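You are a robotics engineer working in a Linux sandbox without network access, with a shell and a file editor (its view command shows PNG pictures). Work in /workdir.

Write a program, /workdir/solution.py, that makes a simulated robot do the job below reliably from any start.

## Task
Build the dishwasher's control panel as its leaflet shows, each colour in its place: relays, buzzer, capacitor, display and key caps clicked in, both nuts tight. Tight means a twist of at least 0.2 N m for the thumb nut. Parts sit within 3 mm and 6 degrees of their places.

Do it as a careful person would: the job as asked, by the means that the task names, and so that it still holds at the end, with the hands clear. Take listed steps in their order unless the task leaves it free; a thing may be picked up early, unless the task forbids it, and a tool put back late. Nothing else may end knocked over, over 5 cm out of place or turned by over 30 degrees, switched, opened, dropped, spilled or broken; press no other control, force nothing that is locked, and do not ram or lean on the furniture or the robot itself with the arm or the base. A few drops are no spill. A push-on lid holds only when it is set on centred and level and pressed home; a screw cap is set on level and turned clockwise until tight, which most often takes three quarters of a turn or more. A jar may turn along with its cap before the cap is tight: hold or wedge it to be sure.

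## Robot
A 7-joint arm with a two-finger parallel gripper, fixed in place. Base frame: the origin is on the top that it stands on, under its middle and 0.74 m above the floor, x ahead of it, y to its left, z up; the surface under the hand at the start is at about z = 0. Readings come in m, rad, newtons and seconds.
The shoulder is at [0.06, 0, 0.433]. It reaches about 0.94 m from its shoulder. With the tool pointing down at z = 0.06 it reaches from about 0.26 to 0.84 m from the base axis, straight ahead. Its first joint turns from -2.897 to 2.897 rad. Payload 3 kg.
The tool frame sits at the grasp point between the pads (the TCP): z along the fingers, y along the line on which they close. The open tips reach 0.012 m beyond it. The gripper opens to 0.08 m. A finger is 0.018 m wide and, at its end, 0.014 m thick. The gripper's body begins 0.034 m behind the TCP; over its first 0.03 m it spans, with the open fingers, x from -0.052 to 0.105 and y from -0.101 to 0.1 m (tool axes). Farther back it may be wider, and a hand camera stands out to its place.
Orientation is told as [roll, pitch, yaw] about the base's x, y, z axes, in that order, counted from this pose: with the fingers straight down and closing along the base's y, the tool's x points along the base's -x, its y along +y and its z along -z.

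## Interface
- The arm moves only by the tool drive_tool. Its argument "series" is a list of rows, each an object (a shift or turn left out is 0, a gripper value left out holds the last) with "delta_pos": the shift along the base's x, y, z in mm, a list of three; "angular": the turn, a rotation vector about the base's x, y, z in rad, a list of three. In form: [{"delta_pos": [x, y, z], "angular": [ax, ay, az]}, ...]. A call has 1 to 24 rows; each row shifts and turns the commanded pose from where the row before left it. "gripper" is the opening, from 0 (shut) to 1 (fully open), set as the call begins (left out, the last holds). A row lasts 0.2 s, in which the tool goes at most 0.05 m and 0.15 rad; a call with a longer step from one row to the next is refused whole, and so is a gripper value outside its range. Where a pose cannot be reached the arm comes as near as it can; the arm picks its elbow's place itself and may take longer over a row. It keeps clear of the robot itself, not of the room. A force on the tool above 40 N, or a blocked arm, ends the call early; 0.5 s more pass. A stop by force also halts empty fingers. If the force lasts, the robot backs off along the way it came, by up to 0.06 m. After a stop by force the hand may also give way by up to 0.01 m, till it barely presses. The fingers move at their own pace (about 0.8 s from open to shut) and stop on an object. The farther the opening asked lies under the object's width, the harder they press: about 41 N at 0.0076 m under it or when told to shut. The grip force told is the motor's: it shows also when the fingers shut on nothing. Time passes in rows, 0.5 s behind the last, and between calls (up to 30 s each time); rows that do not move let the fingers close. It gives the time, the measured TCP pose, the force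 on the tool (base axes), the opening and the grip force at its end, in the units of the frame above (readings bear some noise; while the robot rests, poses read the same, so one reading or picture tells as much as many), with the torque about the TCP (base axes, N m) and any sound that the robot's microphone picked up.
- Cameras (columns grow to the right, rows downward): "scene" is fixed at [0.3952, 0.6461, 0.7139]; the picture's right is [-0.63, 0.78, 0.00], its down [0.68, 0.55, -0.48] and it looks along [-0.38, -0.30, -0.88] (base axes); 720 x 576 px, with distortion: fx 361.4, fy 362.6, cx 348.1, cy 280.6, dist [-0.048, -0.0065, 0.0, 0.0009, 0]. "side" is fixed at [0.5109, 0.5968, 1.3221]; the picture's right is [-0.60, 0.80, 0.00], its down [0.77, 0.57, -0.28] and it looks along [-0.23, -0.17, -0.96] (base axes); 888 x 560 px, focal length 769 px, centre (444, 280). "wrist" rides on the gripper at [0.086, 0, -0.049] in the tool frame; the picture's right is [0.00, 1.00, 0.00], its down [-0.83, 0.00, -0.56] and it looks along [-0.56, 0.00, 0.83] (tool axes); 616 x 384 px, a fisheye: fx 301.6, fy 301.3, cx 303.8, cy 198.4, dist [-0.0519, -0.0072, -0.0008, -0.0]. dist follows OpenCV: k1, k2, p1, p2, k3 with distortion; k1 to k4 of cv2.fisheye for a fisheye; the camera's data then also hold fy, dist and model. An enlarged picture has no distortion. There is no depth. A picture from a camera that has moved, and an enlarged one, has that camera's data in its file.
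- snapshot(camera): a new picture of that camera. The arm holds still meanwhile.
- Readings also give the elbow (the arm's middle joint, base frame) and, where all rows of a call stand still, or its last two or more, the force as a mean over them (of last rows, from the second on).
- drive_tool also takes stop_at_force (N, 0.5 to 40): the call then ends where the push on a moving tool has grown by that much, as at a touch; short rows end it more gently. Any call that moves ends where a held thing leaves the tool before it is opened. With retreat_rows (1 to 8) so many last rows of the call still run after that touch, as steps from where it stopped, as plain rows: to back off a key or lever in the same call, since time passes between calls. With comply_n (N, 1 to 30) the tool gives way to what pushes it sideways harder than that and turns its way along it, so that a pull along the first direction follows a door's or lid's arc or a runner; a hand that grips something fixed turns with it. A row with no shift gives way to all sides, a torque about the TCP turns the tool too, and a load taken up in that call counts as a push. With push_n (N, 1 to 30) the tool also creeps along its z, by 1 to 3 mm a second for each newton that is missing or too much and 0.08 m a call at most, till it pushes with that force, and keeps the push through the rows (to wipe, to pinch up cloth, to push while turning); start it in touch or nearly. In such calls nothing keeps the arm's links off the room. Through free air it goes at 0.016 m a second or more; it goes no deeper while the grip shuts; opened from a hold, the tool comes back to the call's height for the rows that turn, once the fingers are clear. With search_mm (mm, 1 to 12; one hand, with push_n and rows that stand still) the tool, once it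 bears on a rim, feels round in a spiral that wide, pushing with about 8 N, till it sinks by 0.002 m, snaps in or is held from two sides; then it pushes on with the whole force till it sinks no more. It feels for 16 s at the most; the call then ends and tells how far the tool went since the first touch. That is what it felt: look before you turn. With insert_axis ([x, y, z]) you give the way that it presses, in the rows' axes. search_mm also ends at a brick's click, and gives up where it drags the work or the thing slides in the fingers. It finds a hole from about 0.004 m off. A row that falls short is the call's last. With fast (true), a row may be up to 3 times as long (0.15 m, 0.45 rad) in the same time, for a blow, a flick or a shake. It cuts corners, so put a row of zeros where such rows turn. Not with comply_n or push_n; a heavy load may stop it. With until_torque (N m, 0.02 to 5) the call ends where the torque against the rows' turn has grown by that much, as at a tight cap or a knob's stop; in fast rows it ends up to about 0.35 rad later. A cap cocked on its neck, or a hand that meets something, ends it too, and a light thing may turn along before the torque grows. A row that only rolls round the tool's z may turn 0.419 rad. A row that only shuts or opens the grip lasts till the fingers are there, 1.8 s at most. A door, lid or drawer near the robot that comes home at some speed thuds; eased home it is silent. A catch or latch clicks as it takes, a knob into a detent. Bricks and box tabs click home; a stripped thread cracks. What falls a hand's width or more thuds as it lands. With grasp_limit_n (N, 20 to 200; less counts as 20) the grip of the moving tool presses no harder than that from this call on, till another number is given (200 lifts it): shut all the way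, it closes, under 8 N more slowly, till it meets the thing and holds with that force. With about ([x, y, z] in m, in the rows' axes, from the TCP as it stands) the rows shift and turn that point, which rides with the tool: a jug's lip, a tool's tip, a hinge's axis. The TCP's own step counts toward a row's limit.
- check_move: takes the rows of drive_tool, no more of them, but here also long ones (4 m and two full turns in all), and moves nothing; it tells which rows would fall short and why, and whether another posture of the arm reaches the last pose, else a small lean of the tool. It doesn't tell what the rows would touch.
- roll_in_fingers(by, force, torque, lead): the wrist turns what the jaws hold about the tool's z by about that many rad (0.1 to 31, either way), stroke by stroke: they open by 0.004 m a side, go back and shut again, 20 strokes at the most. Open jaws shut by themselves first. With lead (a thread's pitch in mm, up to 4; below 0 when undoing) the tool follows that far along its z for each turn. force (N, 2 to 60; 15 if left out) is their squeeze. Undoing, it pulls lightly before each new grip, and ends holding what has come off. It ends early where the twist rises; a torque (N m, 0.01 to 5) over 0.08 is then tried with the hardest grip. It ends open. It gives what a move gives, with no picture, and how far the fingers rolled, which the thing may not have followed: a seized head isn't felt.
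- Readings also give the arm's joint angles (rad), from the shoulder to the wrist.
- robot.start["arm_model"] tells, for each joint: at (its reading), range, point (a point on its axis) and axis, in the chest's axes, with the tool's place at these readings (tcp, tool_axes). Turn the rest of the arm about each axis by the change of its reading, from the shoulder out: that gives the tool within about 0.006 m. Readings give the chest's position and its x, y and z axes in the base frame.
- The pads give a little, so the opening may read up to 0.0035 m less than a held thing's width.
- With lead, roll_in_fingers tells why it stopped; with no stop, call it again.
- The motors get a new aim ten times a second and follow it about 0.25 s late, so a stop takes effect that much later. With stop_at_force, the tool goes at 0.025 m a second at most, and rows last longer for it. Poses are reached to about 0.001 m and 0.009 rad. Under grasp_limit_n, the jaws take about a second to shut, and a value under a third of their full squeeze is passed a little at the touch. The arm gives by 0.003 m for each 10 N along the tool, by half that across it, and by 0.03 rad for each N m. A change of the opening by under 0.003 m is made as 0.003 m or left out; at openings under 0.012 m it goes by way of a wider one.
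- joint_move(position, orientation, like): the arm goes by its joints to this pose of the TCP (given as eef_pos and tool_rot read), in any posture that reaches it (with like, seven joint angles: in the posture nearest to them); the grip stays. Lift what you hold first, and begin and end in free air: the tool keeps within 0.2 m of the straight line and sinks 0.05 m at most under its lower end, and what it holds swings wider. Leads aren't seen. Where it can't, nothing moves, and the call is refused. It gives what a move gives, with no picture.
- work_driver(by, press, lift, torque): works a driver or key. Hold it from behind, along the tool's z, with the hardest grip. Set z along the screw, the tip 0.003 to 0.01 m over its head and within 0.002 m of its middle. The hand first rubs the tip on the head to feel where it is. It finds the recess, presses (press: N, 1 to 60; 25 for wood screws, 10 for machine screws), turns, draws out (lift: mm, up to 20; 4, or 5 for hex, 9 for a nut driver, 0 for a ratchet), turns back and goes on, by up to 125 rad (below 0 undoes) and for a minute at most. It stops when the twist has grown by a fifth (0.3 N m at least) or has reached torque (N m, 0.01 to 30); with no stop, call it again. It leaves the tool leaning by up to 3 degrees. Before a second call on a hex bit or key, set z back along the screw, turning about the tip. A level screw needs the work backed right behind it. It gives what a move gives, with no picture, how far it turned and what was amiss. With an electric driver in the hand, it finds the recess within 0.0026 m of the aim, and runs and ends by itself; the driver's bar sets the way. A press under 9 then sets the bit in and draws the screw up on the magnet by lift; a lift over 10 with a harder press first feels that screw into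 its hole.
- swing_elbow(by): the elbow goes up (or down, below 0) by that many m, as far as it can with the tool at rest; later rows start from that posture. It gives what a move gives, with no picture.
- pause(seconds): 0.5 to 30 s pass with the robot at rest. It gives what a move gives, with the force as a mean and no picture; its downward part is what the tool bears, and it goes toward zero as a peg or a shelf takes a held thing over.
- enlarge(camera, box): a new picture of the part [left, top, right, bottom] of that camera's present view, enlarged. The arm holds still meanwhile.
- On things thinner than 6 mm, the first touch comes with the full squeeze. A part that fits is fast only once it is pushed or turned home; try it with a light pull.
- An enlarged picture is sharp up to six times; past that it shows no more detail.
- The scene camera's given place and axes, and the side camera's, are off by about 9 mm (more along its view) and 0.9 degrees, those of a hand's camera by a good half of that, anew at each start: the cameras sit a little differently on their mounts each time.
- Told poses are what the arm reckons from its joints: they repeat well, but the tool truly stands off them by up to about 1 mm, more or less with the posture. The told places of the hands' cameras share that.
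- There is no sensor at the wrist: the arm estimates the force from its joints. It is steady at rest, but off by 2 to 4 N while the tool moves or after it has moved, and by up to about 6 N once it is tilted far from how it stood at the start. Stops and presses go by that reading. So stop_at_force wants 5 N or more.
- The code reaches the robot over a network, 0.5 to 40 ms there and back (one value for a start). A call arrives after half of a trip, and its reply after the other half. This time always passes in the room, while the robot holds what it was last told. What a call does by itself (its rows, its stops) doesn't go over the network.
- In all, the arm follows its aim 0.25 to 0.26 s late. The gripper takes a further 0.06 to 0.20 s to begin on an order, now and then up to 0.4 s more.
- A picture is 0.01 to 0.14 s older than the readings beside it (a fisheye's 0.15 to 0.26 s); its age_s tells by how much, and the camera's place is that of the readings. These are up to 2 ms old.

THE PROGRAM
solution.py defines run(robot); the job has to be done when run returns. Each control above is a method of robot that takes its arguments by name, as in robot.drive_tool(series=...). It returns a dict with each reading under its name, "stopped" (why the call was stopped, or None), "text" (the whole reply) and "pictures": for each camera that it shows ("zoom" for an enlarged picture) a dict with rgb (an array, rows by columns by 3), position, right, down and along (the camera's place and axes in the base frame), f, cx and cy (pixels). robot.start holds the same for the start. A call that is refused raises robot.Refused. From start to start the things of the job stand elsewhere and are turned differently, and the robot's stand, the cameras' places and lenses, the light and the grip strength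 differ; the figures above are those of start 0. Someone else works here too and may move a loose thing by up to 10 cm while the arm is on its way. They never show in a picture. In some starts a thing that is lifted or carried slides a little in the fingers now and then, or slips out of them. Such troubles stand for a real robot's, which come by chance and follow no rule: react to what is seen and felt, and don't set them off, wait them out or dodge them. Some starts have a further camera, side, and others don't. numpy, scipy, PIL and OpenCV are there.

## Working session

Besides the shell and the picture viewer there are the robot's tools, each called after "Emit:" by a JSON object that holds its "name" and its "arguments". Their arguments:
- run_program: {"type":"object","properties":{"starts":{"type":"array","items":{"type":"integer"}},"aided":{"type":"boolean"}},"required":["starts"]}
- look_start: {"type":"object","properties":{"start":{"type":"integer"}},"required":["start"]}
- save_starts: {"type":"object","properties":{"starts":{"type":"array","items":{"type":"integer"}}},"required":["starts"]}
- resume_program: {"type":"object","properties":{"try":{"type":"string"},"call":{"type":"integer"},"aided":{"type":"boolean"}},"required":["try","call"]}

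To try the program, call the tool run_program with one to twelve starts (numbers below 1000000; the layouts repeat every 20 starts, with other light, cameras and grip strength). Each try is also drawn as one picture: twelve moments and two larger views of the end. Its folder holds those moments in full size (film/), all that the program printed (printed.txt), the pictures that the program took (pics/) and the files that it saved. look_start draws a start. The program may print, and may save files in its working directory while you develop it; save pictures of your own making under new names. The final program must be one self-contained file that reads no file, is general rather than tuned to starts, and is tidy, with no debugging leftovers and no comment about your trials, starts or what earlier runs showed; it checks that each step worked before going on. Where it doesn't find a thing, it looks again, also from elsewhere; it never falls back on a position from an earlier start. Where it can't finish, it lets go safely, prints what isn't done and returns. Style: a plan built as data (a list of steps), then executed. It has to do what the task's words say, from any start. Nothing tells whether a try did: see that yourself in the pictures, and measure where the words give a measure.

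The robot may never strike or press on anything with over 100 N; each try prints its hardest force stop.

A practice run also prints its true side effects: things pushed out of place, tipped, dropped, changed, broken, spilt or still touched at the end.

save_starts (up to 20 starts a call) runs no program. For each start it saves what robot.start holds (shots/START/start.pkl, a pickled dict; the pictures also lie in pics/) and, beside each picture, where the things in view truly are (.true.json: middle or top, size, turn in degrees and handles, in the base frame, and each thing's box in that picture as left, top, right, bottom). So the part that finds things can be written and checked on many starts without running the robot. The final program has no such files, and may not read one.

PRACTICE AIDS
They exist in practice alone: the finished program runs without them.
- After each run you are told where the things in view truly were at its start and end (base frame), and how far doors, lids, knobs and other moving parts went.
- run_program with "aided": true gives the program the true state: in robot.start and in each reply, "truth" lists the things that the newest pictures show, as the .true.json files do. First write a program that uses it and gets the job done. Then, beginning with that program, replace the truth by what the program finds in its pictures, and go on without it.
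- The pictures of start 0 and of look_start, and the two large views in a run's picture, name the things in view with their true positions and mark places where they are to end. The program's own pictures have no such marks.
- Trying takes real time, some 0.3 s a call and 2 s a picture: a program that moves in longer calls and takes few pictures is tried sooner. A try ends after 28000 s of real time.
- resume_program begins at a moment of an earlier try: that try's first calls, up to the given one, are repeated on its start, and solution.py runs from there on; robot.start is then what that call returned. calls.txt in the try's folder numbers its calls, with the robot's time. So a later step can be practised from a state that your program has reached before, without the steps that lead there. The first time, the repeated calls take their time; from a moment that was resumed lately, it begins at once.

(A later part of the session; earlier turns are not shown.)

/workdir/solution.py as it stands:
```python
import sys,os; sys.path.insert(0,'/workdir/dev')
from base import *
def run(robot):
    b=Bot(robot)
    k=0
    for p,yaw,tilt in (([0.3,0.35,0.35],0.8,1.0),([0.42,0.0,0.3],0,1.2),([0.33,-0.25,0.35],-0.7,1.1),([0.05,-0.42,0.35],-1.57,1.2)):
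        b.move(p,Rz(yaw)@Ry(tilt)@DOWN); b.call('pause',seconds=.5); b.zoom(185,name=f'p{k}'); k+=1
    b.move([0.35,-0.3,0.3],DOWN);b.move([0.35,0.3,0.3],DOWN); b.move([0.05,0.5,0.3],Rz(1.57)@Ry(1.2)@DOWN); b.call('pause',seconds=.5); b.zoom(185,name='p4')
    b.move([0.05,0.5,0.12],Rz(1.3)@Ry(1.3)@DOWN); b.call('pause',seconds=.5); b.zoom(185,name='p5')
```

View /workdir/pics/m1.png

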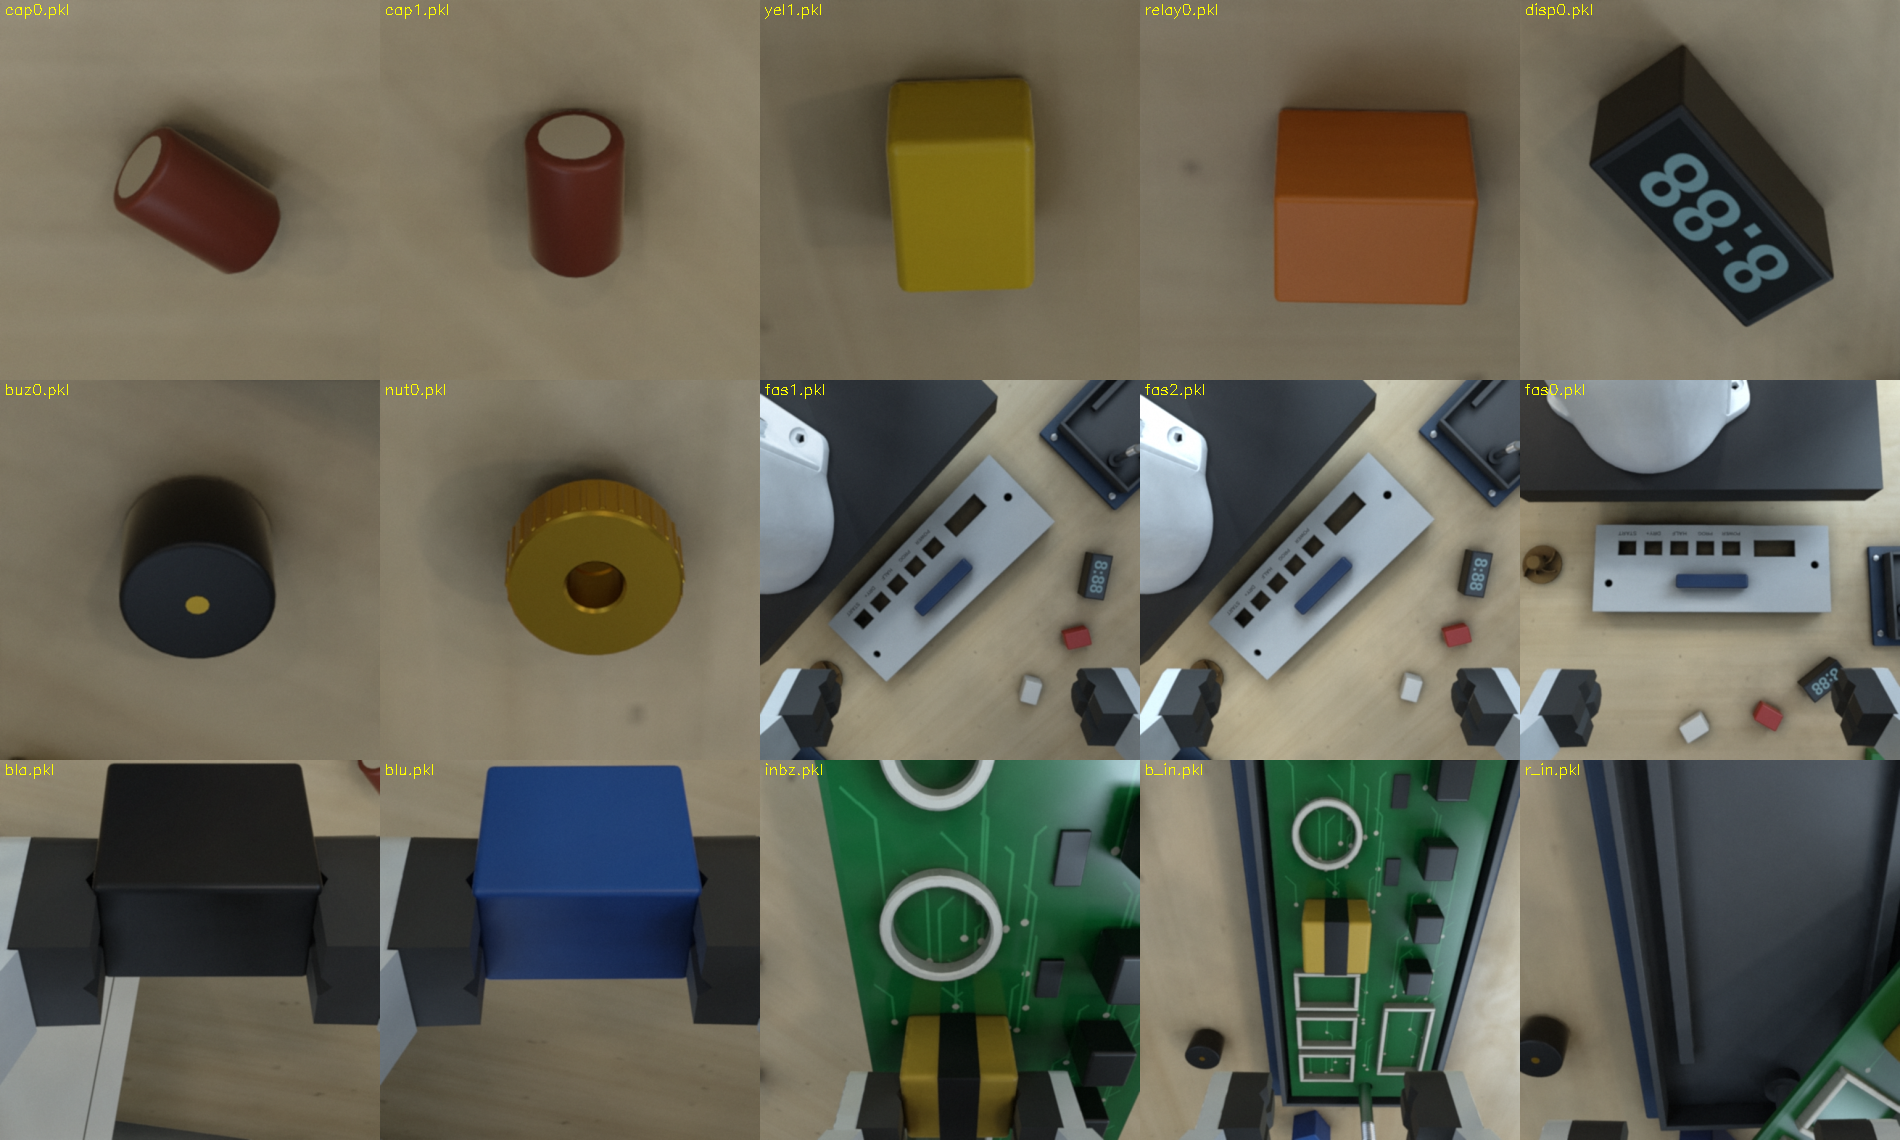

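View /workdir/pics/m2.png

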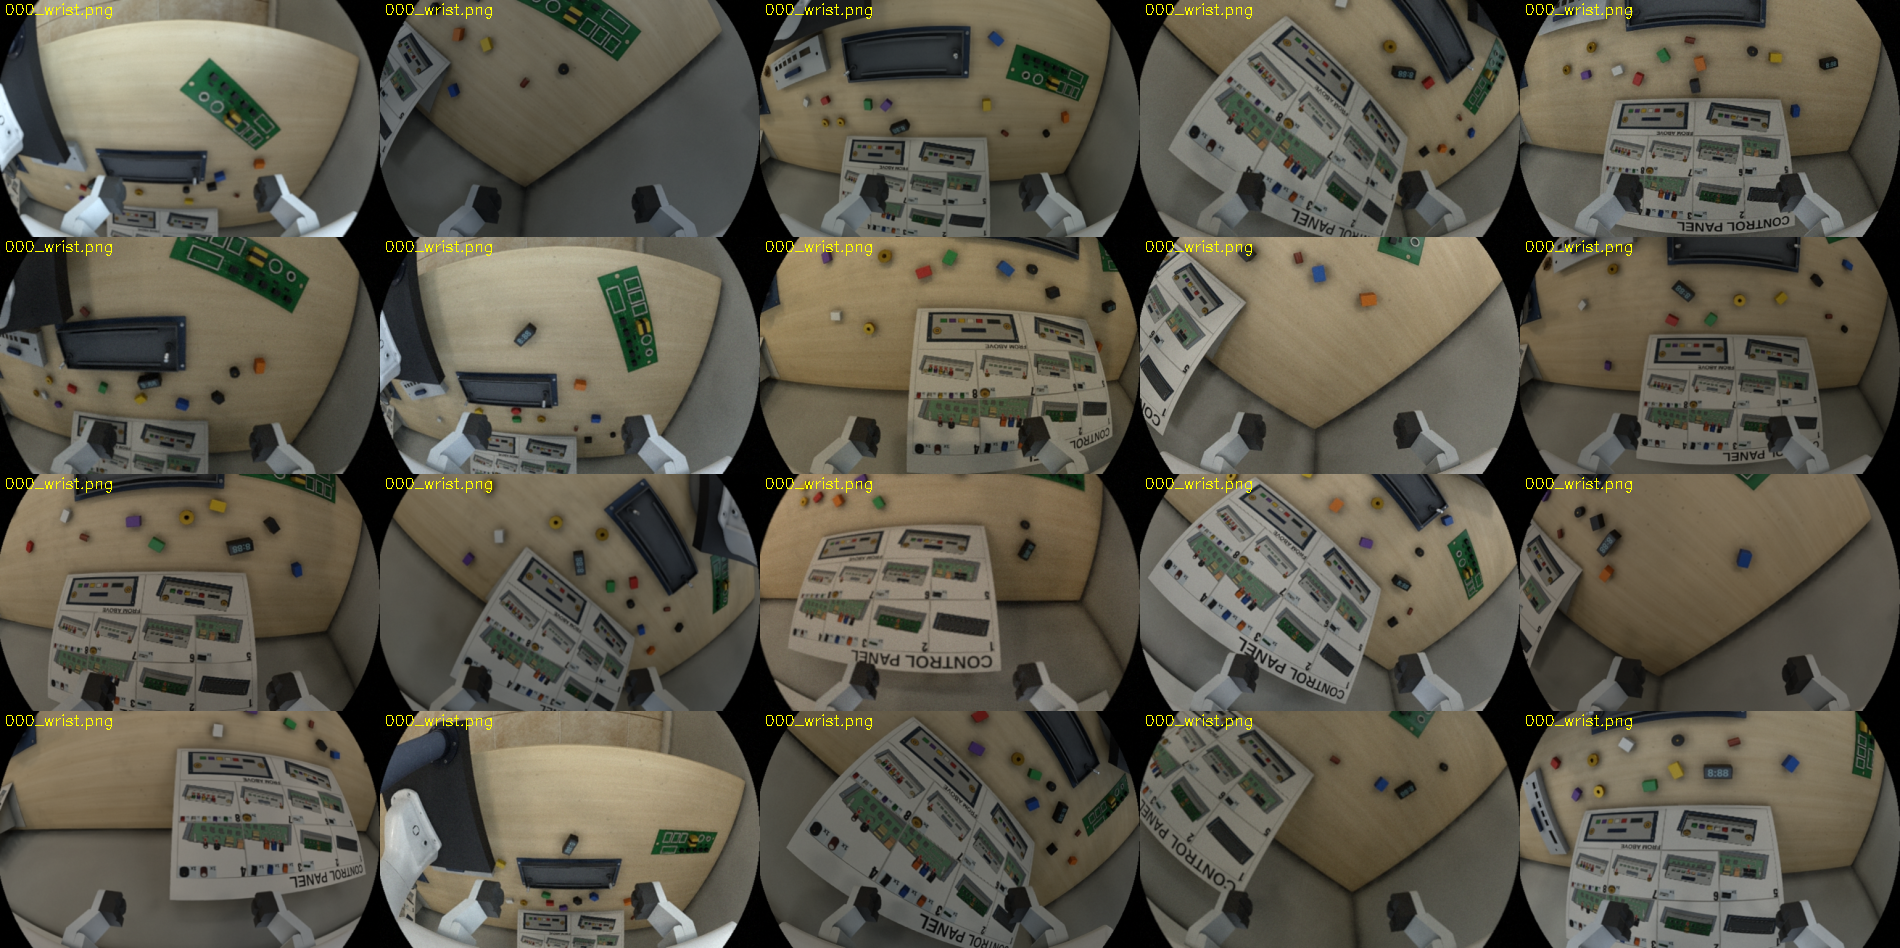

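```bash
mkdir -p /workdir/src; cd /workdir; cat > src/a_geom.py <<'E'
"""Builds the dishwasher's control panel with the hand camera as the only eye.

The job is the list PLAN. Each step finds its part, plans grips and arm postures against a box
model of the table, does the work by feel and checks the result before the next step begins.
"""
import itertools
from dataclasses import dataclass, field

import cv2
import numpy as np
from scipy.optimize import least_squares
from scipy.spatial.transform import Rotation

MM = 0.001
DEG = np.pi / 180
X, Y, Z = 0, 1, 2


class Trouble(Exception):
    """An attempt went wrong in a way that another attempt may get round."""


# ---------------------------------------------------------------- poses and boxes

def shift(x=0.0, y=0.0, z=0.0):
    x, y, z = np.broadcast_arrays(x, y, z)
    pose = np.zeros(x.shape + (4, 4)) + np.eye(4)
    pose[..., 0, 3], pose[..., 1, 3], pose[..., 2, 3] = x, y, z
    return pose


def turn(axis, angle):
    pose = np.zeros(np.shape(angle) + (4, 4)) + np.eye(4)
    i, j = (axis + 1) % 3, (axis + 2) % 3
    pose[..., i, i] = pose[..., j, j] = np.cos(angle)
    pose[..., j, i], pose[..., i, j] = np.sin(angle), -np.sin(angle)
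    return pose


def nudge(six):
    """The pose made of a shift and a rotation vector."""
    pose = np.eye(4)
    pose[:3, 3], pose[:3, :3] = six[:3], cv2.Rodrigues(np.array(six[3:], float))[0]
    return pose


def between(a, b):
    """Shift and rotation vector, in base axes, that lead from pose a to pose b."""
    return b[:3, 3] - a[:3, 3], Rotation.from_matrix(b[:3, :3] @ a[:3, :3].T).as_rotvec()


def blend(a, b, shares):
    step, spin = between(a, b)
    poses = shift(*(a[:3, 3] + np.outer(shares, step)).T)
    poses[:, :3, :3] = Rotation.from_rotvec(np.outer(shares, spin)).as_matrix() @ a[:3, :3]
    return poses


def carry(pose, points):
    return points @ np.swapaxes(pose[..., :3, :3], -1, -2) + pose[..., None, :3, 3]


def heading(pose, axis=X):
    return np.arctan2(pose[..., 1, axis], pose[..., 0, axis])


def wrap(angle, period=2 * np.pi):
    return (angle + period / 2) % period - period / 2


def norm(vectors):
    return np.linalg.norm(vectors, axis=-1)


inverse = np.linalg.inv
DOWN = turn(Y, np.pi)
CORNERS = np.array(list(itertools.product((-1.0, 1.0), repeat=3)))


@dataclass
class Boxes:
    poses: np.ndarray
    halves: np.ndarray

    @staticmethod
    def spanning(*spans):
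        """Boxes from (x0, x1, y0, y1, z0, z1) in mm."""
        spans = np.reshape(spans, (-1, 3, 2)) * MM
        return Boxes(shift(*spans.mean(2).T), abs(spans[..., 1] - spans[..., 0]) / 2)

    def __add__(self, other):
        return Boxes(np.concatenate([self.poses, other.poses]), np.concatenate([self.halves, other.halves]))

    def __getitem__(self, which):
        return Boxes(self.poses[which], self.halves[which])

    def at(self, pose):
        return Boxes(pose @ self.poses, self.halves)

    def corners(self):
        return carry(self.poses, CORNERS * self.halves[:, None])

    def distance(self, points):
        """Signed distance from each point to each box."""
        local = np.einsum('...bi,bij->...bj', points[..., None, :] - self.poses[:, :3, 3], self.poses[:, :3, :3])
        out = abs(local) - self.halves
        return norm(np.maximum(out, 0)) + np.minimum(out.max(-1), 0)

    def hide(self, points, eye, skin=0.6 * MM):
        """Which of the points cannot be seen from the eye."""
        rotations = self.poses[:, :3, :3]
        start = np.einsum('nbi,bij->nbj', points[:, None] - self.poses[:, :3, 3], rotations)
        way = np.einsum('ni,bij->nbj', eye - points, rotations) + 1e-12
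        low, high = (skin - self.halves - start) / way, (self.halves - skin - start) / way
        enter, leave = np.minimum(low, high).max(2), np.maximum(low, high).min(2)
        return ((leave > enter) & (leave > 0) & (enter < 1)).any(1)

    def clearance(self, poses, others, enough=0.03):
        """For each pose of these boxes the least gap to the others, by separating axes."""
        placed = poses[:, None] @ self.poses
        gaps = np.full(len(poses), enough)
        near = others.distance(placed[..., :3, 3]) < norm(self.halves)[:, None] + enough
        n, a, b = np.nonzero(near)
        back = np.swapaxes(placed[n, a, :3, :3], 1, 2)
        r = back @ others.poses[b, :3, :3]
        t = np.einsum('nij,nj->ni', back, others.poses[b, :3, 3] - placed[n, a, :3, 3])
        ha, hb, s = self.halves[a], others.halves[b], abs(r)
        u, v = [1, 2, 0], [2, 0, 1]
        edges = (abs(t[:, v, None] * r[:, u] - t[:, u, None] * r[:, v]) - ha[:, u, None] * s[:, v]
                 - ha[:, v, None] * s[:, u] - hb[:, None, u] * s[:, :, v] - hb[:, None, v] * s[:, :, u])
        length = np.sqrt(np.maximum(1 - r ** 2, 1e-6))
        gap = np.max([(abs(t) - ha - np.einsum('nij,nj->ni', s, hb)).max(1),
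                      (abs(np.einsum('ni,nij->nj', t, r)) - hb - np.einsum('ni,nij->nj', ha, s)).max(1),
                      np.where(length > 0.01, edges / length, -1).max((1, 2))], 0)
        np.minimum.at(gaps, n, gap)
        return gaps


NOTHING = Boxes.spanning()
E
cat > src/b_kin.py <<'E'


# ---------------------------------------------------------------- the robot's body

SHOULDER = np.array([0.06, 0.0, 0.433])
UPPER_ARM = np.array([0.0825, 0.0, 0.316])
FOREARM = np.array([-0.0825, 0.0, 0.384])
WRIST = np.array([-0.088, 0.0, 0.207])
JOINT_RANGE = np.array([[-2.862, 2.862], [-1.727, 1.727], [-2.862, 2.862], [0.105, 3.036],
                        [-2.862, 2.862], [-0.575, 3.124], [-3.647, 2.076]])


def link_poses(q):
    """Poses of the upper arm, the forearm, the wrist and the tool at the joint angles q."""
    q = np.moveaxis(q, -1, 0)
    upper = shift(*SHOULDER) @ turn(Z, q[0]) @ turn(Y, q[1]) @ turn(Z, q[2])
    fore = upper @ shift(*UPPER_ARM) @ turn(Y, q[3]) @ shift(*FOREARM) @ turn(Z, q[4])
    wrist = fore @ turn(Y, q[5])
    return upper, fore, wrist, wrist @ shift(*WRIST) @ turn(Z, q[6])


def tool_pose(q):
    return link_poses(q)[3]


def joint_room(q):
    return np.minimum(q - JOINT_RANGE[:, 0], JOINT_RANGE[:, 1] - q)


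def postures_for(tool, spacing=4 * DEG):
    """All sets of joint angles that put the tool at this pose, sampled along the last joint."""
    q7 = np.arange(*JOINT_RANGE[6], spacing)
    wrist = tool @ turn(Z, -q7) @ shift(*-WRIST)
    span = wrist[:, :3, 3] - SHOULDER
    a, b = norm(UPPER_ARM), norm(FOREARM)
    bend = (norm(span) ** 2 - a * a - b * b) / (2 * a * b)
    q4 = (np.arctan2(UPPER_ARM[X], UPPER_ARM[Z]) - np.arctan2(FOREARM[X], FOREARM[Z])
          + np.arccos(bend.clip(-1, 1)))
    u = turn(Y, -q4)[:, :3, :3] @ UPPER_ARM + FOREARM
    w = np.einsum('nij,ni->nj', wrist[:, :3, :3], span)
    sine = -w[:, Y] / (u[:, X] + 1e-12)
    good = (abs(bend) < 1) & (abs(sine) < 1)
    q7, wrist, q4, u, w, first = (v[good] for v in (q7, wrist, q4, u, w, np.arcsin(sine.clip(-1, 1))))
    found = []
    for q5 in (first, wrap(np.pi - first)):
        q6 = wrap(np.arctan2(u[:, X] * np.cos(q5), u[:, Z]) - np.arctan2(w[:, X], w[:, Z]))
        r = wrist @ turn(Y, -q6) @ turn(Z, -q5) @ turn(Y, -q4)
        for s in (1, -1):
            found.append(np.c_[np.arctan2(s * r[:, 1, 2], s * r[:, 0, 2]), s * np.arccos(r[:, 2, 2].clip(-1, 1)),
                               np.arctan2(s * r[:, 2, 1], -s * r[:, 2, 0]), q4, q5, q6, q7])
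    found = np.concatenate(found)
    return found[joint_room(found).min(1) > 0]
E
cat > dev/t_kin.py <<'E'
exec(open('/workdir/src/a_geom.py').read()+open('/workdir/src/b_kin.py').read())
import pickle,time
np.set_printoptions(precision=4,suppress=True,linewidth=170)
for i in range(0,20,3):
    s=pickle.load(open(f'/workdir/shots/{i}/start.pkl','rb'))
    q=np.array(s['joint angles']); T=tool_pose(q); print(i,(T[:3,3]-s['eef_pos'])*1000, between(T,DOWN)[1], s['chest position'])
    t=time.time(); Q=postures_for(T); print(len(Q),abs(tool_pose(Q)-T).max(),time.time()-t)
for r in (.14,.16,.17,.18,.19,.2,.21,.22):
  for z in (.02,.04,.07):
    Q=postures_for(shift(.06+r,0,z)@DOWN); Q=Q[(Q[:,3]<2.99)&(abs(Q[:,0])<1.6)]
    if len(Q): print(r,z,len(Q),Q[np.argmin(abs(Q[:,4]))])
E
python3 dev/t_kin.py
```

```text
0 [-0.2861 -0.0055  0.085 ] [-0.0002 -0.0003 -0.002 ] [-0.0001, 0.0002, 0.4332]
22 1.518798975475022e-12 0.0007612705230712891
3 [-0.3678 -0.9083  0.4485] [0.0013 0.001  0.0024] [0.0001, -0.0001, 0.4329]
46 1.5500933869816436e-12 0.0005705356597900391
6 [ 0.2097 -0.0624 -0.2501] [ 0.0001  0.0007 -0.0026] [-0.0, 0.0, 0.4328]
23 1.5963931565554645e-12 0.0005228519439697266
9 [-0.3136  0.098  -0.2274] [ 0.0013 -0.0013 -0.0007] [-0.0001, -0.0001, 0.4331]
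48 1.2441714325461817e-12 0.0005917549133300781
12 [ 0.3118 -0.0251  0.3607] [ 0.0018  0.0013 -0.0003] [0.0001, 0.0, 0.4331]
51 1.4678119830691116e-12 0.0005550384521484375
15 [ 0.2316  0.1701 -0.1007] [0.0014 0.0006 0.0007] [0.0, -0.0, 0.4329]
52 1.5759893390310253e-12 0.0005571842193603516
18 [ 0.1683  0.3576 -0.1176] [ 0.0004  0.0007 -0.0011] [0.0001, 0.0002, 0.4331]
50 1.4852563623435344e-12 0.0005505084991455078
0.14 0.02 45 [ 1.5396 -1.0169 -2.619   2.9062 -2.5212  0.8185  1.3795]
0.14 0.04 34 [ 1.5228 -0.9337 -2.5688  2.955  -2.4747  0.7815  1.3795]
0.14 0.07 22 [-1.3921  0.6805  0.5894  2.9886 -2.4212  0.5588  1.589 ]
0.16 0.02 52 [-1.5629  1.0227  0.5721  2.8747 -2.4471  0.8067  1.3795]
0.16 0.04 40 [-1.5191 -0.9637  2.5103  2.9277  2.3977  0.7979 -1.3432]
0.16 0.07 29 [ 1.5393 -0.7954 -2.4284  2.9873 -2.3102  0.6846  1.3795]
0.17 0.02 56 [-1.5415  1.024   0.5938  2.8576 -2.4115  0.7989  1.3795]
0.17 0.04 43 [-1.5407 -0.9669  2.4877  2.9099  2.361   0.7916 -1.3432]
0.17 0.07 33 [ 1.4732 -0.8518 -2.3838  2.9811 -2.2692  0.7414  1.3097]
0.18 0.02 58 [-1.5186  1.0242  0.6133  2.8397 -2.3768  0.7898  1.3795]
0.18 0.04 47 [ 1.5777  0.9687 -0.674   2.8913  2.3254  0.7838 -1.3432]
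0.18 0.07 37 [ 1.4986 -0.855  -2.365   2.9611 -2.2323  0.7345  1.3097]
0.19 0.02 57 [-1.4944  1.0231  0.6306  2.821  -2.343   0.7792  1.3795]
0.19 0.04 51 [ 1.553   0.969  -0.6917  2.872   2.2908  0.7745 -1.3432]
0.19 0.07 40 [ 1.5258 -0.8561 -2.3492  2.9404 -2.1966  0.7255  1.3097]
0.2 0.02 54 [-1.4687  1.0207  0.6457  2.8015 -2.3099  0.7671  1.3795]
0.2 0.04 55 [ 1.5267  0.9677 -0.7069  2.8519  2.257   0.7634 -1.3432]
0.2 0.07 42 [-1.5865  0.8551  0.8052  2.919  -2.162   0.7145  1.3097]
0.21 0.02 53 [-1.4414  1.0169  0.6583  2.7814 -2.2774  0.7534  1.3795]
0.21 0.04 55 [ 1.4987  0.9647 -0.7195  2.8311  2.224   0.7506 -1.3432]
0.21 0.07 45 [-1.5552  0.8518  0.8149  2.897  -2.1282  0.7012  1.3097]
0.22 0.02 51 [-1.4124  1.0116  0.6685  2.7606 -2.2455  0.738   1.3795]
0.22 0.04 52 [-1.4162  0.9257  0.7087  2.8021 -2.1915  0.6936  1.3795]
0.22 0.07 50 [ 1.4678  0.8081 -0.797   2.867   2.0951  0.6402 -1.3432]
```

```bash
cd /workdir; cat > src/d_arm.py <<'E'


# ---------------------------------------------------------------- moving the arm

def rows_along(poses):
    rows = []
    for a, b in zip(poses, poses[1:]):
        step, spin = between(a, b)
        rows.append({'delta_pos': (step / MM).tolist(), 'angular': spin.tolist()})
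    return rows


def still(count):
    return [{'delta_pos': [0.0, 0.0, 0.0]}] * count


class Arm:
    """The robot's controls in terms of poses, with the commanded pose kept as `aim`."""

    def __init__(self, robot):
        self.robot = robot
        self.read(robot.start)
        self.aim = self.pose

    def read(self, reply):
        roll, pitch, yaw = reply['tool_rot']
        self.pose = shift(*reply['eef_pos']) @ turn(Z, yaw) @ turn(Y, pitch) @ turn(X, roll) @ DOWN
        self.q = np.array(reply['joint angles'])
        self.gap = reply['finger_gap']
        self.force = np.array(reply['ft_force'])
        self.stopped = reply['stopped'] or ''
        self.text = reply['text']

    def call(self, control, **arguments):
        try:
            reply = getattr(self.robot, control)(**arguments)
        except self.robot.Refused as refusal:
            raise Trouble(f'{control} was refused: {refusal}') from None
        if 'eef_pos' in reply:
            self.read(reply)
        return reply

    def swing(self, q):
        """Goes by the joints to the posture q."""
        goal = tool_pose(q)
        angles = Rotation.from_matrix((goal @ DOWN)[:3, :3]).as_euler('xyz')
        self.call('joint_move', position=goal[:3, 3].tolist(), orientation=angles.tolist(), like=q.tolist())
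        self.aim = self.pose if self.stopped else goal

    def rows_to(self, goal, step):
        way, spin = between(self.aim, goal)
        count = int(np.clip(np.ceil(norm(way) / step), 1, 20))
        count = max(count, int(np.ceil(max(norm(way) / 0.045, norm(spin) / 0.135))))
        return rows_along(blend(self.aim, goal, np.linspace(0, 1, count + 1)))

    def slide(self, goal, step=0.02, **options):
        """Goes straight to the goal; tells whether it went the whole way."""
        self.call('drive_tool', series=self.rows_to(goal, step), **options)
        self.aim = self.pose if self.stopped else goal
        return not self.stopped

    def can_slide(self, *goals):
        rows = rows_along([self.aim, *goals])
        return 'fall short' not in self.call('check_move', series=rows)['text']

    def jaws(self, opening, **options):
        self.call('drive_tool', series=still(1), gripper=float(np.clip(opening / 0.08, 0, 1)), **options)
E
cat > dev/build.py <<'E'
import sys,glob
src=''.join(open(f).read() for f in sorted(glob.glob('/workdir/src/[a-z]_*.py')))
if len(sys.argv)>1: src+='\n\n'+''.join(open(f).read() for f in sys.argv[1:])
open('/workdir/solution.py','w').write(src)
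compile(src,'solution.py','exec'); print(src.count('\n'),'lines')
E
cat > dev/x1.py <<'E'
np.set_printoptions(precision=3,suppress=True,linewidth=170)
def best(T,near,flip=None):
    Q=postures_for(T,2*DEG)
    if flip is not None: Q=Q[(abs(Q[:,4])>1.57)==flip]
    c=norm(Q-near)*0.2+(np.maximum(0.3-joint_room(Q),0)**2).sum(1)*30
    return Q[np.argmin(c)]
def br(a): return ' | '.join(l for l in a.text.split('\n') if not l.startswith(('time_s','tool_rot','joint','elbow','chest','eef','finger','grasp','wrist')))
def run(robot):
    a=Arm(robot)
    a.jaws(0.02)
    P=(0.03,0.42)
    for name,rel in [('up',turn(Y,t*DEG)) for t in (0,35,45,50,55,60,65)]+[('down',turn(Y,t*DEG)@turn(Z,-np.pi)) for t in (20,28,35,45)]+[('roll',turn(Y,t*DEG)@turn(Z,np.pi/2)) for t in (15,25,35)]:
        R=turn(Z,np.pi/2)@rel@DOWN
        a.swing(best(shift(*P,0.10)@R,a.q,False))
        t0=a.reply_t if hasattr(a,'reply_t') else 0
        a.slide(shift(*P,0.0)@R,step=0.005,stop_at_force=6)
        print(name,round(np.degrees(np.arccos(-R[2,2]))),'z',round(a.pose[2,3]*1000,1),a.force,a.stopped[:50],a.q)
        a.slide(shift(*P,0.10)@R)
    # guard probing
    def probe(T,d,n=24,st=3):
        rows=[{'delta_pos':list(np.array(d)*st)}]*n
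        t=a.call('check_move',series=rows)['text']; return t[:230]
    a.swing(best(shift(0.3,0.25,0.25)@DOWN,a.q,False))
    for yaw in (0,180,90):
      for z in (0.06,0.075,0.13):
        T=shift(0.33,-0.05,0.2)@turn(Z,yaw*DEG)@DOWN
        q=best(T,np.array([0,0,0,2.6,2.3,1,0]),True); 
        try:
            a.swing(q); print('swing',q,a.q-q,br(a))
            rows=[{'delta_pos':[0,0,(z-.2)*1000]}]+[{'delta_pos':[-40,0,0]}]+[{'delta_pos':[-6,0,0]}]*22
            print(yaw,z,a.call('check_move',series=rows)['text'][:400])
        except Trouble as e: print(e)
E
python3 dev/build.py dev/x1.py
```

```text
292 lines
```

Emit:
{"name": "run_program", "arguments": {"starts": [0]}}

```text
start 0: the program crashed; ended at 99 s after 44 calls; force stops 1, the hardest at 40 N; side effects: none; picture: runs/012_start0/film.png
truly, at the start (base frame, m): circuit board middle [0.071, 0.61, 0.012], turned -130.0 degrees; panel fascia middle [0.211, 0.058, 0.021], turned -90.0 degrees; black relay middle [0.324, 0.573, 0.011], turned 19.0 degrees; blue relay middle [0.275, 0.591, 0.011], turned 25.0 degrees; orange relay middle [0.231, 0.698, 0.011], turned -1.0 degrees; display module middle [0.338, 0.185, 0.012], turned -53.0 degrees; round buzzer middle [0.341, 0.497, 0.008], turned -146.0 degrees; brown capacitor middle [0.388, 0.663, 0.007], turned -128.0 degrees; red key cap middle [0.38, 0.121, 0.008], turned 151.0 degrees; white key cap middle [0.392, 0.037, 0.008], turned -149.0 degrees; yellow key cap middle [0.41, 0.505, 0.008], turned -8.0 degrees; purple key cap middle [0.465, 0.072, 0.008], turned -154.0 degrees; green key cap middle [0.429, 0.248, 0.008], turned 176.0 degrees; thumb nut middle [0.363, 0.345, 0.008], turned 86.0 degrees;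 thumb nut middle [0.532, 0.105, 0.008], turned 177.0 degrees
truly, at the end (base frame, m): circuit board middle [0.071, 0.618, 0.012], turned -131.0 degrees; panel fascia middle [0.211, 0.058, 0.021], turned -90.0 degrees; black relay middle [0.324, 0.573, 0.011], turned 19.0 degrees; blue relay middle [0.275, 0.591, 0.011], turned 25.0 degrees; orange relay middle [0.231, 0.698, 0.011], turned -1.0 degrees; display module middle [0.338, 0.185, 0.012], turned -53.0 degrees; round buzzer middle [0.341, 0.497, 0.008], turned -146.0 degrees; brown capacitor middle [0.388, 0.663, 0.007], turned -128.0 degrees; red key cap middle [0.38, 0.121, 0.008], turned 151.0 degrees; white key cap middle [0.392, 0.037, 0.008], turned -149.0 degrees; yellow key cap middle [0.41, 0.505, 0.008], turned -8.0 degrees; purple key cap middle [0.465, 0.072, 0.008], turned -154.0 degrees; green key cap middle [0.429, 0.248, 0.008], turned 176.0 degrees; thumb nut middle [0.363, 0.345, 0.008], turned 86.0 degrees; thumb nut middle [0.532, 0.105, 0.008], turned 177.0 degrees
 tool changed b [ 1.379  0.853  0.223  2.047 -0.211  0.885  0.195]
up 45 z 15.1 [-0.3 -1.6  0.3] stopped in row 19: the force on the tool changed b [ 1.372  0.942  0.241  1.888 -0.194  1.127  0.183]
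up 50 z 14.7 [-0.1 -2.5  0.6] stopped in row 19: the force on the tool changed b [ 1.386  0.991  0.234  1.803 -0.176  1.248  0.175]
up 55 z 18.7 [ 0.9 -2.1  2.5] stopped in row 18: the force on the tool changed b [ 1.396  1.037  0.229  1.719 -0.157  1.372  0.159]
up 60 z 24.6 [-0.5 -3.   1.1] stopped in row 17: the force on the tool changed b [ 1.414  1.082  0.22   1.634 -0.14   1.499  0.154]
up 65 z 28.2 [-0.5 -3.4  2. ] stopped in row 17: the force on the tool changed b [ 1.412  1.136  0.229  1.545 -0.14   1.618  0.157]
down 20 z 14.6 [ 0.4 -1.3  0.5] stopped in row 19: the force on the tool passed it [ 0.702  1.072  0.766  2.169 -1.112  0.876 -2.377]
down 28 z 15.1 [1.3 0.3 0.6] stopped in row 19: the force on the tool changed b [ 0.737  1.112  0.78   2.079 -0.972  1.026 -2.468]
down 35 z 23.1 [-1.7 -0.3  0. ] stopped in row 17: the force on the tool changed b [ 0.75   1.145  0.806  2.005 -0.885  1.171 -2.519]
down 45 z 40.3 [-0.3 -1.9 -0.4] stopped in row 14: the force on the tool changed b [ 0.787  1.187  0.829  1.885 -0.77   1.389 -2.569]
roll 15 z 18.1 [ 0.8 -0.9 -0.4] stopped in row 18: the force on the tool changed b [ 1.011  0.843  0.471  2.264 -0.857  0.531 -0.927]
roll 25 z 21.5 [ 0.1 -1.7  2.2] stopped in row 18: the force on the tool changed b [ 0.979  0.895  0.546  2.161 -0.703  0.777 -1.044]
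roll 35 z 27.5 [ 0.8 -0.8 -0.9] stopped in row 16: the force on the tool changed b [ 0.97   0.965  0.597  2.035 -0.618  1.025 -1.101]
Traceback (most recent call last):
  File "solution.py", line 283, in run
    a.swing(best(shift(0.3,0.25,0.25)@DOWN,a.q,False))
    ~~~~~~~^^^^^^^^^^^^^^^^^^^^^^^^^^^^^^^^^^^^^^^^^^^
  File "solution.py", line 238, in swing
    self.call('joint_move', position=goal[:3, 3].tolist(), orientation=angles.tolist(), like=q.tolist())
    ~~~~~~~~~^^^^^^^^^^^^^^^^^^^^^^^^^^^^^^^^^^^^^^^^^^^^^^^^^^^^^^^^^^^^^^^^^^^^^^^^^^^^^^^^^^^^^^^^^^^
  File "solution.py", line 229, in call
    raise Trouble(f'{control} was refused: {refusal}') from None
<run_path>.Trouble: joint_move was refused: it found no way there; nothing moved
```

View /workdir/runs/012_start0/film.png

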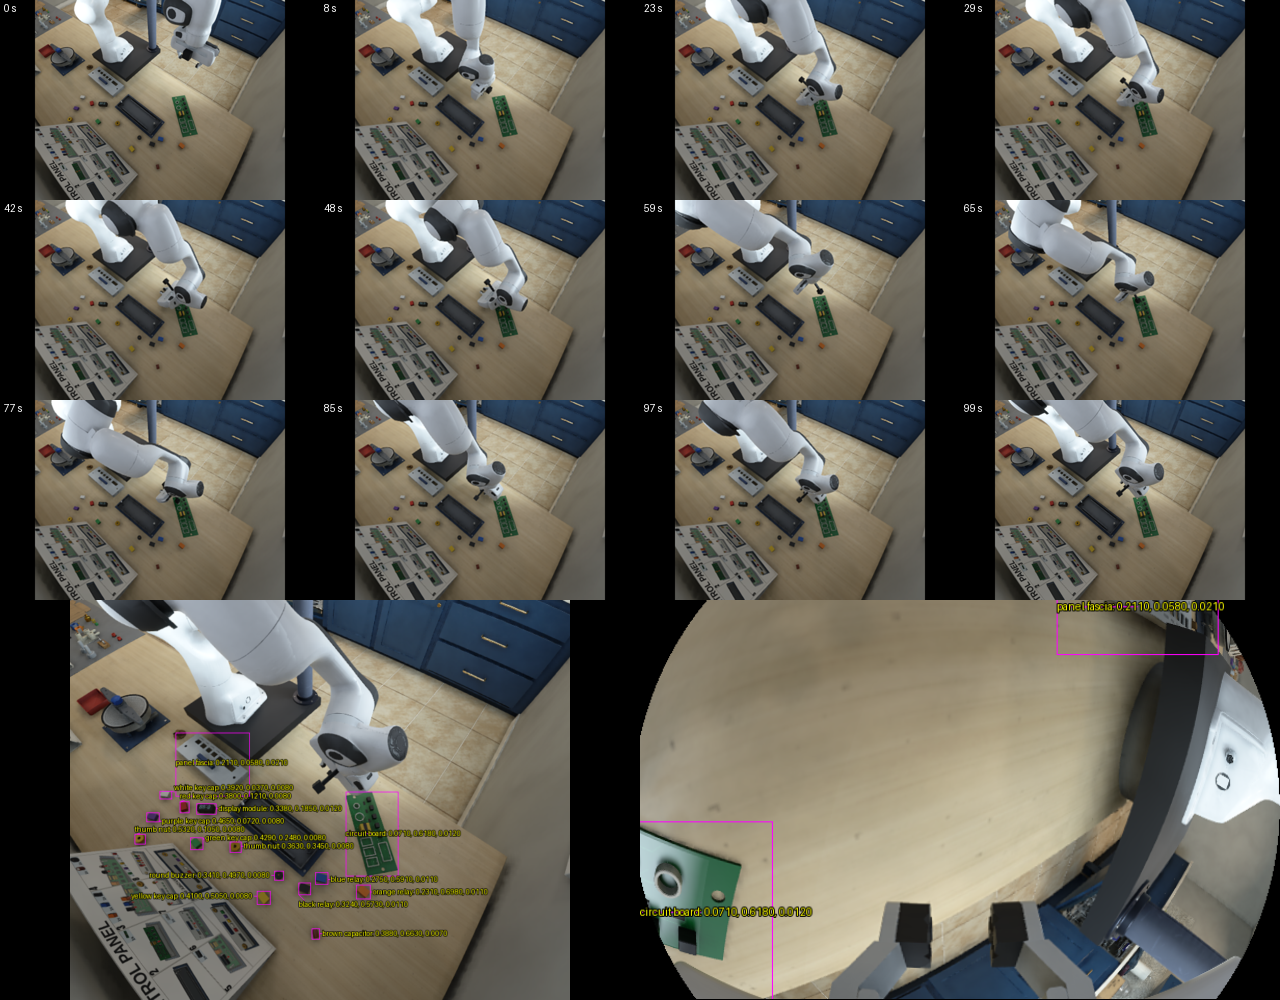

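```bash
cd /workdir; cat > dev/t1.py <<'E'
exec(open('/workdir/solution.py').read())
q0=np.array([ 0.97,0.965,0.597,2.035,-0.618,1.025,-1.101])
q0=best(shift(.03,.42,.1)@turn(Z,np.pi/2)@turn(Y,35*DEG)@turn(Z,np.pi/2)@DOWN,q0,False)
q=best(shift(0.3,0.25,0.25)@DOWN,q0,False); print(q0,q,joint_room(q))
print(tool_pose(np.linspace(q0,q,8))[:,:3,3])
E
python3 dev/t1.py
```

```text
[ 0.89   0.795  0.703  2.127 -0.53   1.105 -1.134] [-0.427 -0.971  1.438  2.783  1.218  1.058 -0.017] [2.435 0.756 1.424 0.253 1.644 1.633 2.093]
[[0.03  0.42  0.1  ]
 [0.064 0.432 0.187]
 [0.093 0.426 0.251]
 [0.118 0.409 0.289]
 [0.147 0.387 0.301]
 [0.186 0.358 0.292]
 [0.238 0.316 0.271]
 [0.3   0.25  0.25 ]]
```

```bash
cd /workdir; cat >> src/b_kin.py <<'E'


def column(x, y, radius, z0, z1):
    """An upright cylinder as four crossed boxes; sizes in mm."""
    slat = Boxes.spanning((-radius, radius, -0.42 * radius, 0.42 * radius, z0, z1))
    return sum((slat.at(shift(x * MM, y * MM) @ turn(Z, k * np.pi / 4)) for k in range(4)), NOTHING)


STAND = (Boxes.spanning((-200, 146, -129, 213, 73, 100), (-95, 80, -95, 95, 100, 125), (-95, 60, -60, 60, 100, 200))
         + column(0, 0, 110, 0, 73) + column(60, 0, 71, 100, 200) + column(60, 0, 60, 200, 380)
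         + column(-164, 169, 32, 100, 1200))
ARM_BALLS = [np.array(balls) * MM for balls in (
    [(0, 0, 150, 58), (10, 0, 220, 60), (60, 50, 290, 60), (82, 60, 316, 60), (82, -60, 316, 60)],
    [(0, -30, -340, 60), (0, 0, -280, 60), (0, 0, -220, 58), (0, 55, -180, 42), (0, 85, -130, 30),
     (0, 90, -80, 32), (0, 75, 0, 55)],
    [(0, 0, 0, 55), (-88, 0, -42, 48), (-88, 0, 10, 50), (-88, 0, 60, 48)])]
HUB_BALLS = np.array([(0, 70, 0, 60), (0, -70, 0, 60), (0, 0, 0, 58), (0, -30, -70, 58)]) * MM
PALM = (Boxes.spanning((-21, 21, -102, 102, -42, -34), (-26, 26, -102, 102, -60, -42), (-32, 32, -103, 103, -112, -60),
                       (-52, -21, -19, 19, -84, -42), (26, 90, -12, 12, -98, -62), (-80, -40, -25, 25, -140, -110))
        + Boxes.spanning((-15, 15, -21, 21, -15, 16)).at(shift(0.0977, 0, -0.0645) @ turn(Y, -0.597)))
TIP = 12 * MM


def hand(opening):
    half = opening / 2 / MM
    finger = Boxes.spanning((-9, 9, half, half + 14, -8, 12), (-10, 10, half + 2, half + 20, -20, -8),
                            (-10.5, 10.5, half + 4, half + 26, -34, -20))
    return finger + finger.at(turn(Z, np.pi)) + PALM


def arm_clearance(q, obstacles):
    """For each posture the least gap between the arm's links and the obstacles or the shoulder."""
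    centres = np.concatenate([carry(pose, balls[:, :3]) for pose, balls in zip(link_poses(q), ARM_BALLS)], 1)
    radii = np.concatenate(ARM_BALLS)[:, 3]
    hub = carry(shift(*SHOULDER) @ turn(Z, q[:, 0]), HUB_BALLS[:, :3])
    to_hub = norm(centres[:, -8:, None] - hub[:, None]) - radii[-8:, None] - HUB_BALLS[:, 3]
    return np.minimum((obstacles.distance(centres).min(2) - radii).min(1), to_hub.min((1, 2)))
E
cat > src/c_plan.py <<'E'


# ---------------------------------------------------------------- postures and routes

JOINT_WEIGHTS = np.array([1.0, 1.0, 1.0, 1.0, 0.7, 0.6, 0.3])
LINK_GAP = 4 * MM


def posture_costs(q, obstacles, near):
    """Low for postures with the elbow up, room in each joint and air round the links."""
    upper = link_poses(q)[0]
    elbow = carry(upper, UPPER_ARM[None])[:, 0] - SHOULDER
    gap = arm_clearance(q, obstacles[obstacles.corners()[..., Z].max(1) > 0.07] + TABLE)
    cost = ((np.maximum(1 - joint_room(q) / 0.25, 0) ** 2).sum(1) * 3 + 4 * abs(upper[:, Z, Y]) ** 2
            + 3 * np.maximum(1 - gap / 0.04, 0) ** 2 + 4 * np.maximum(0.15 - elbow[:, Z], 0)
            + 0.25 * norm((q - near) * JOINT_WEIGHTS) + 0.3 * abs(q[:, 2]))
    return np.where((gap > LINK_GAP) & (joint_room(q).min(1) > 0.025), cost, np.inf)


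def follow(q, tool):
    """The posture that the arm comes to when its tool goes straight from posture q to this pose."""
    start = tool_pose(q)
    way, spin = between(start, tool)
    count = int(max(norm(way) / 0.03, norm(spin) / 0.2)) + 1
    for goal in [*blend(start, tool, np.arange(1, count + 1) / count), tool, tool]:
        poses = tool_pose(np.vstack([q, q + 1e-5 * np.eye(7)]))
        spins = poses[1:, :3, :3] @ poses[0, :3, :3].T
        jacobian = np.c_[poses[1:, :3, 3] - poses[0, :3, 3], spins[:, [2, 0, 1], [1, 2, 0]]].T / 1e-5
        weights = np.clip(joint_room(q) / 0.2, 0.1, 1)
        q = q + weights * np.linalg.lstsq(jacobian * weights, np.concatenate(between(poses[0], goal)), 1e-3)[0]
    reached = norm(np.concatenate(between(tool_pose(q), tool))) < 5e-4
    return q if reached and joint_room(q).min() > 0.015 else None


def best_posture(poses, obstacles, near):
    """Cost and postures for a run of tool poses that the arm can go through, or None."""
    q = postures_for(poses[0])
    if not len(q):
        return None
    costs = posture_costs(q, obstacles, near)
    for _ in range(3):
        k = np.argmin(costs)
        if np.isinf(costs[k]):
            break
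        run = [q[k]]
        while run[-1] is not None and len(run) < len(poses):
            run.append(follow(run[-1], poses[len(run)]))
        if run[-1] is not None:
            cost = posture_costs(np.array(run), obstacles, near).max()
            if np.isfinite(cost):
                return cost, run
        costs[norm(q - q[k]) < 0.7] = np.inf
    return None


def route(start, goal, body, obstacles, margin=0.015):
    """Postures to go through, so that the links and the body on the tool keep clear."""
    obstacles = obstacles + TABLE
    ends = body.clearance(tool_pose(np.array([start, goal])), obstacles)
    link_ends = arm_clearance(np.array([start, goal]), obstacles)

    def free(a, b):
        q = np.linspace(a, b, int(norm((b - a) * JOINT_WEIGHTS) / 0.025) + 3)
        away = np.array([norm((q - end) * JOINT_WEIGHTS) for end in (start, goal)])
        wanted = np.minimum((ends[:, None] - 1.5 * MM + 0.03 * away).min(0), margin)
        return ((body.clearance(tool_pose(q), obstacles) >= wanted).all()
                and arm_clearance(q[::2], obstacles).min() >= min(link_ends.min() - 2 * MM, margin))

    def raised(q, rise, outward):
        tool = tool_pose(q)
        way = (tool[:2, 3] - SHOULDER[:2]) / norm(tool[:2, 3] - SHOULDER[:2])
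        lifted = follow(q, shift(*way * outward, rise) @ tool)
        return [lifted] if lifted is not None and free(q, lifted) else []

    if free(start, goal):
        return [goal]
    firsts, lasts = [start], [goal]
    for rise, outward in ((0.04, 0), (0.04, 0.05), (0.1, 0), (0.1, 0.08), (0, -0.06), (0.1, -0.08), (0.18, 0.03)):
        firsts += raised(start, rise, outward)
        lasts += raised(goal, rise, outward)
    pairs = sorted(itertools.product(firsts, lasts), key=lambda p: norm(p[0] - start) + norm(p[1] - goal))
    chance = np.random.default_rng(0)
    for attempt in range(300):
        a, b = pairs[attempt % len(pairs)]
        middle = (a + b) / 2 + chance.normal(size=7) * (0.1 + attempt / 300) * (attempt >= len(pairs))
        if joint_room(middle).min() > 0.05 and free(a, middle) and free(middle, b):
            stops = [a, b] if attempt < len(pairs) else [a, middle, b]
            return [q for q in stops if q is not start and q is not goal] + [goal]
    return None


TABLE = Boxes.spanning((-2000, 2000, -2000, 2000, -100, 0))
E
cat > dev/x2.py <<'E'
import pickle,time
np.set_printoptions(precision=3,suppress=True,linewidth=170)
HH={0:(.242,.4,-90),2:(.242,.25,-90),4:(.242,.35,-90),5:(.242,.2,-90),6:(.242,.35,-90),9:(.242,.3,-90),10:(.242,-.3,-90),7:(.222,-.2,-90),12:(.242,-.2,-90),15:(.242,.09,-90),16:(.242,.4,-90),19:(.14,.35,-90),17:(.096,-.237,-135)}
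for k in (1,3,8,11,13,14,18): HH[k]=(.171,-.171,-135)
import os
START=int(os.getcwd().split('start')[-1]) if 'start' in os.getcwd() else 0
CAM=shift(.086,0,-.049)@turn(Y,-0.597)
def viewpose(target,dist,yaw,tilt):
    R=turn(Z,yaw)@turn(Y,tilt)@DOWN
    return shift(*target)@R@turn(Y,-0.597)@shift(0,0,-dist)@inverse(CAM)
def run(robot):
    a=Arm(robot); h=HH[START%20]; P=shift(h[0],h[1])@turn(Z,h[2]*DEG)
    obst=STAND+(Boxes.spanning((-150,150,-60,60,0,65),(-900,900,430,600,0,900),(-800,-590,-900,900,0,900),(-700,700,-700,700,0,30))+Boxes.spanning((-215,215,0,335,-150,5)).at(shift(0,.234)@turn(X,54*DEG))).at(P)
    out=[]
    def go(T,obst=obst):
        if hand(.08).clearance(T[None],obst)[0]<0.012: print('blocked'); return False
        t=time.time(); b=best_posture([T],obst,a.q)
        if not b: print('no posture'); return False
        r=route(a.q,b[1][0],hand(.08),obst)
        if not r: print('no route'); return False
        for q in r:
            n=int(abs((q-a.q)*JOINT_WEIGHTS).max()/1.0)+1
            for w in np.linspace(a.q,q,n+1)[1:]:
                try: a.swing(w)
                except Trouble as e: print(e,a.q,w); return False
                if abs(a.q-w).max()>0.03 or a.stopped: print('dev',w,a.q-w,a.stopped)
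        return True
    def pic(name,boxes=()):
        a.call('pause',seconds=.5)
        out.append((name,a.pose,a.q,a.call('snapshot',camera='wrist')['pictures']['wrist']))
        for b in boxes: out.append((name+'z',a.pose,a.q,a.call('enlarge',camera='wrist',box=b)['pictures']['zoom']))
    az=np.arctan2(a.pose[1,3],a.pose[0,3]-.06)
    T=shift(.06)@turn(Z,az)@shift(.33,0,.42)@turn(Y,.5)@DOWN
    go(T,STAND); pic('scan')
    for x in (-.3,0,.3):
        t=(P@shift(x,.04))[:3,3]; az=np.arctan2(t[1],t[0]-.06)
        for tilt in (.5,.7,.9,.3):
            if go(viewpose(t,.42,az,tilt)): pic('survey',[[119,13,489,383]]); break
    t=P[:3,3]+[0,0,.02]; az=np.arctan2(t[1],t[0]-.06)
    for yaw,tilt in ((0,.8),(-1.5,.45),(1.5,.45),(3.1,.2),(.7,.8),(-.7,.8)):
        if go(viewpose(t,.27,az+yaw,tilt)): pic('cal',[[119,13,489,383]])
    pickle.dump(out,open('views.pkl','wb'))
E
python3 dev/build.py dev/x2.py
```

```text
431 lines
```

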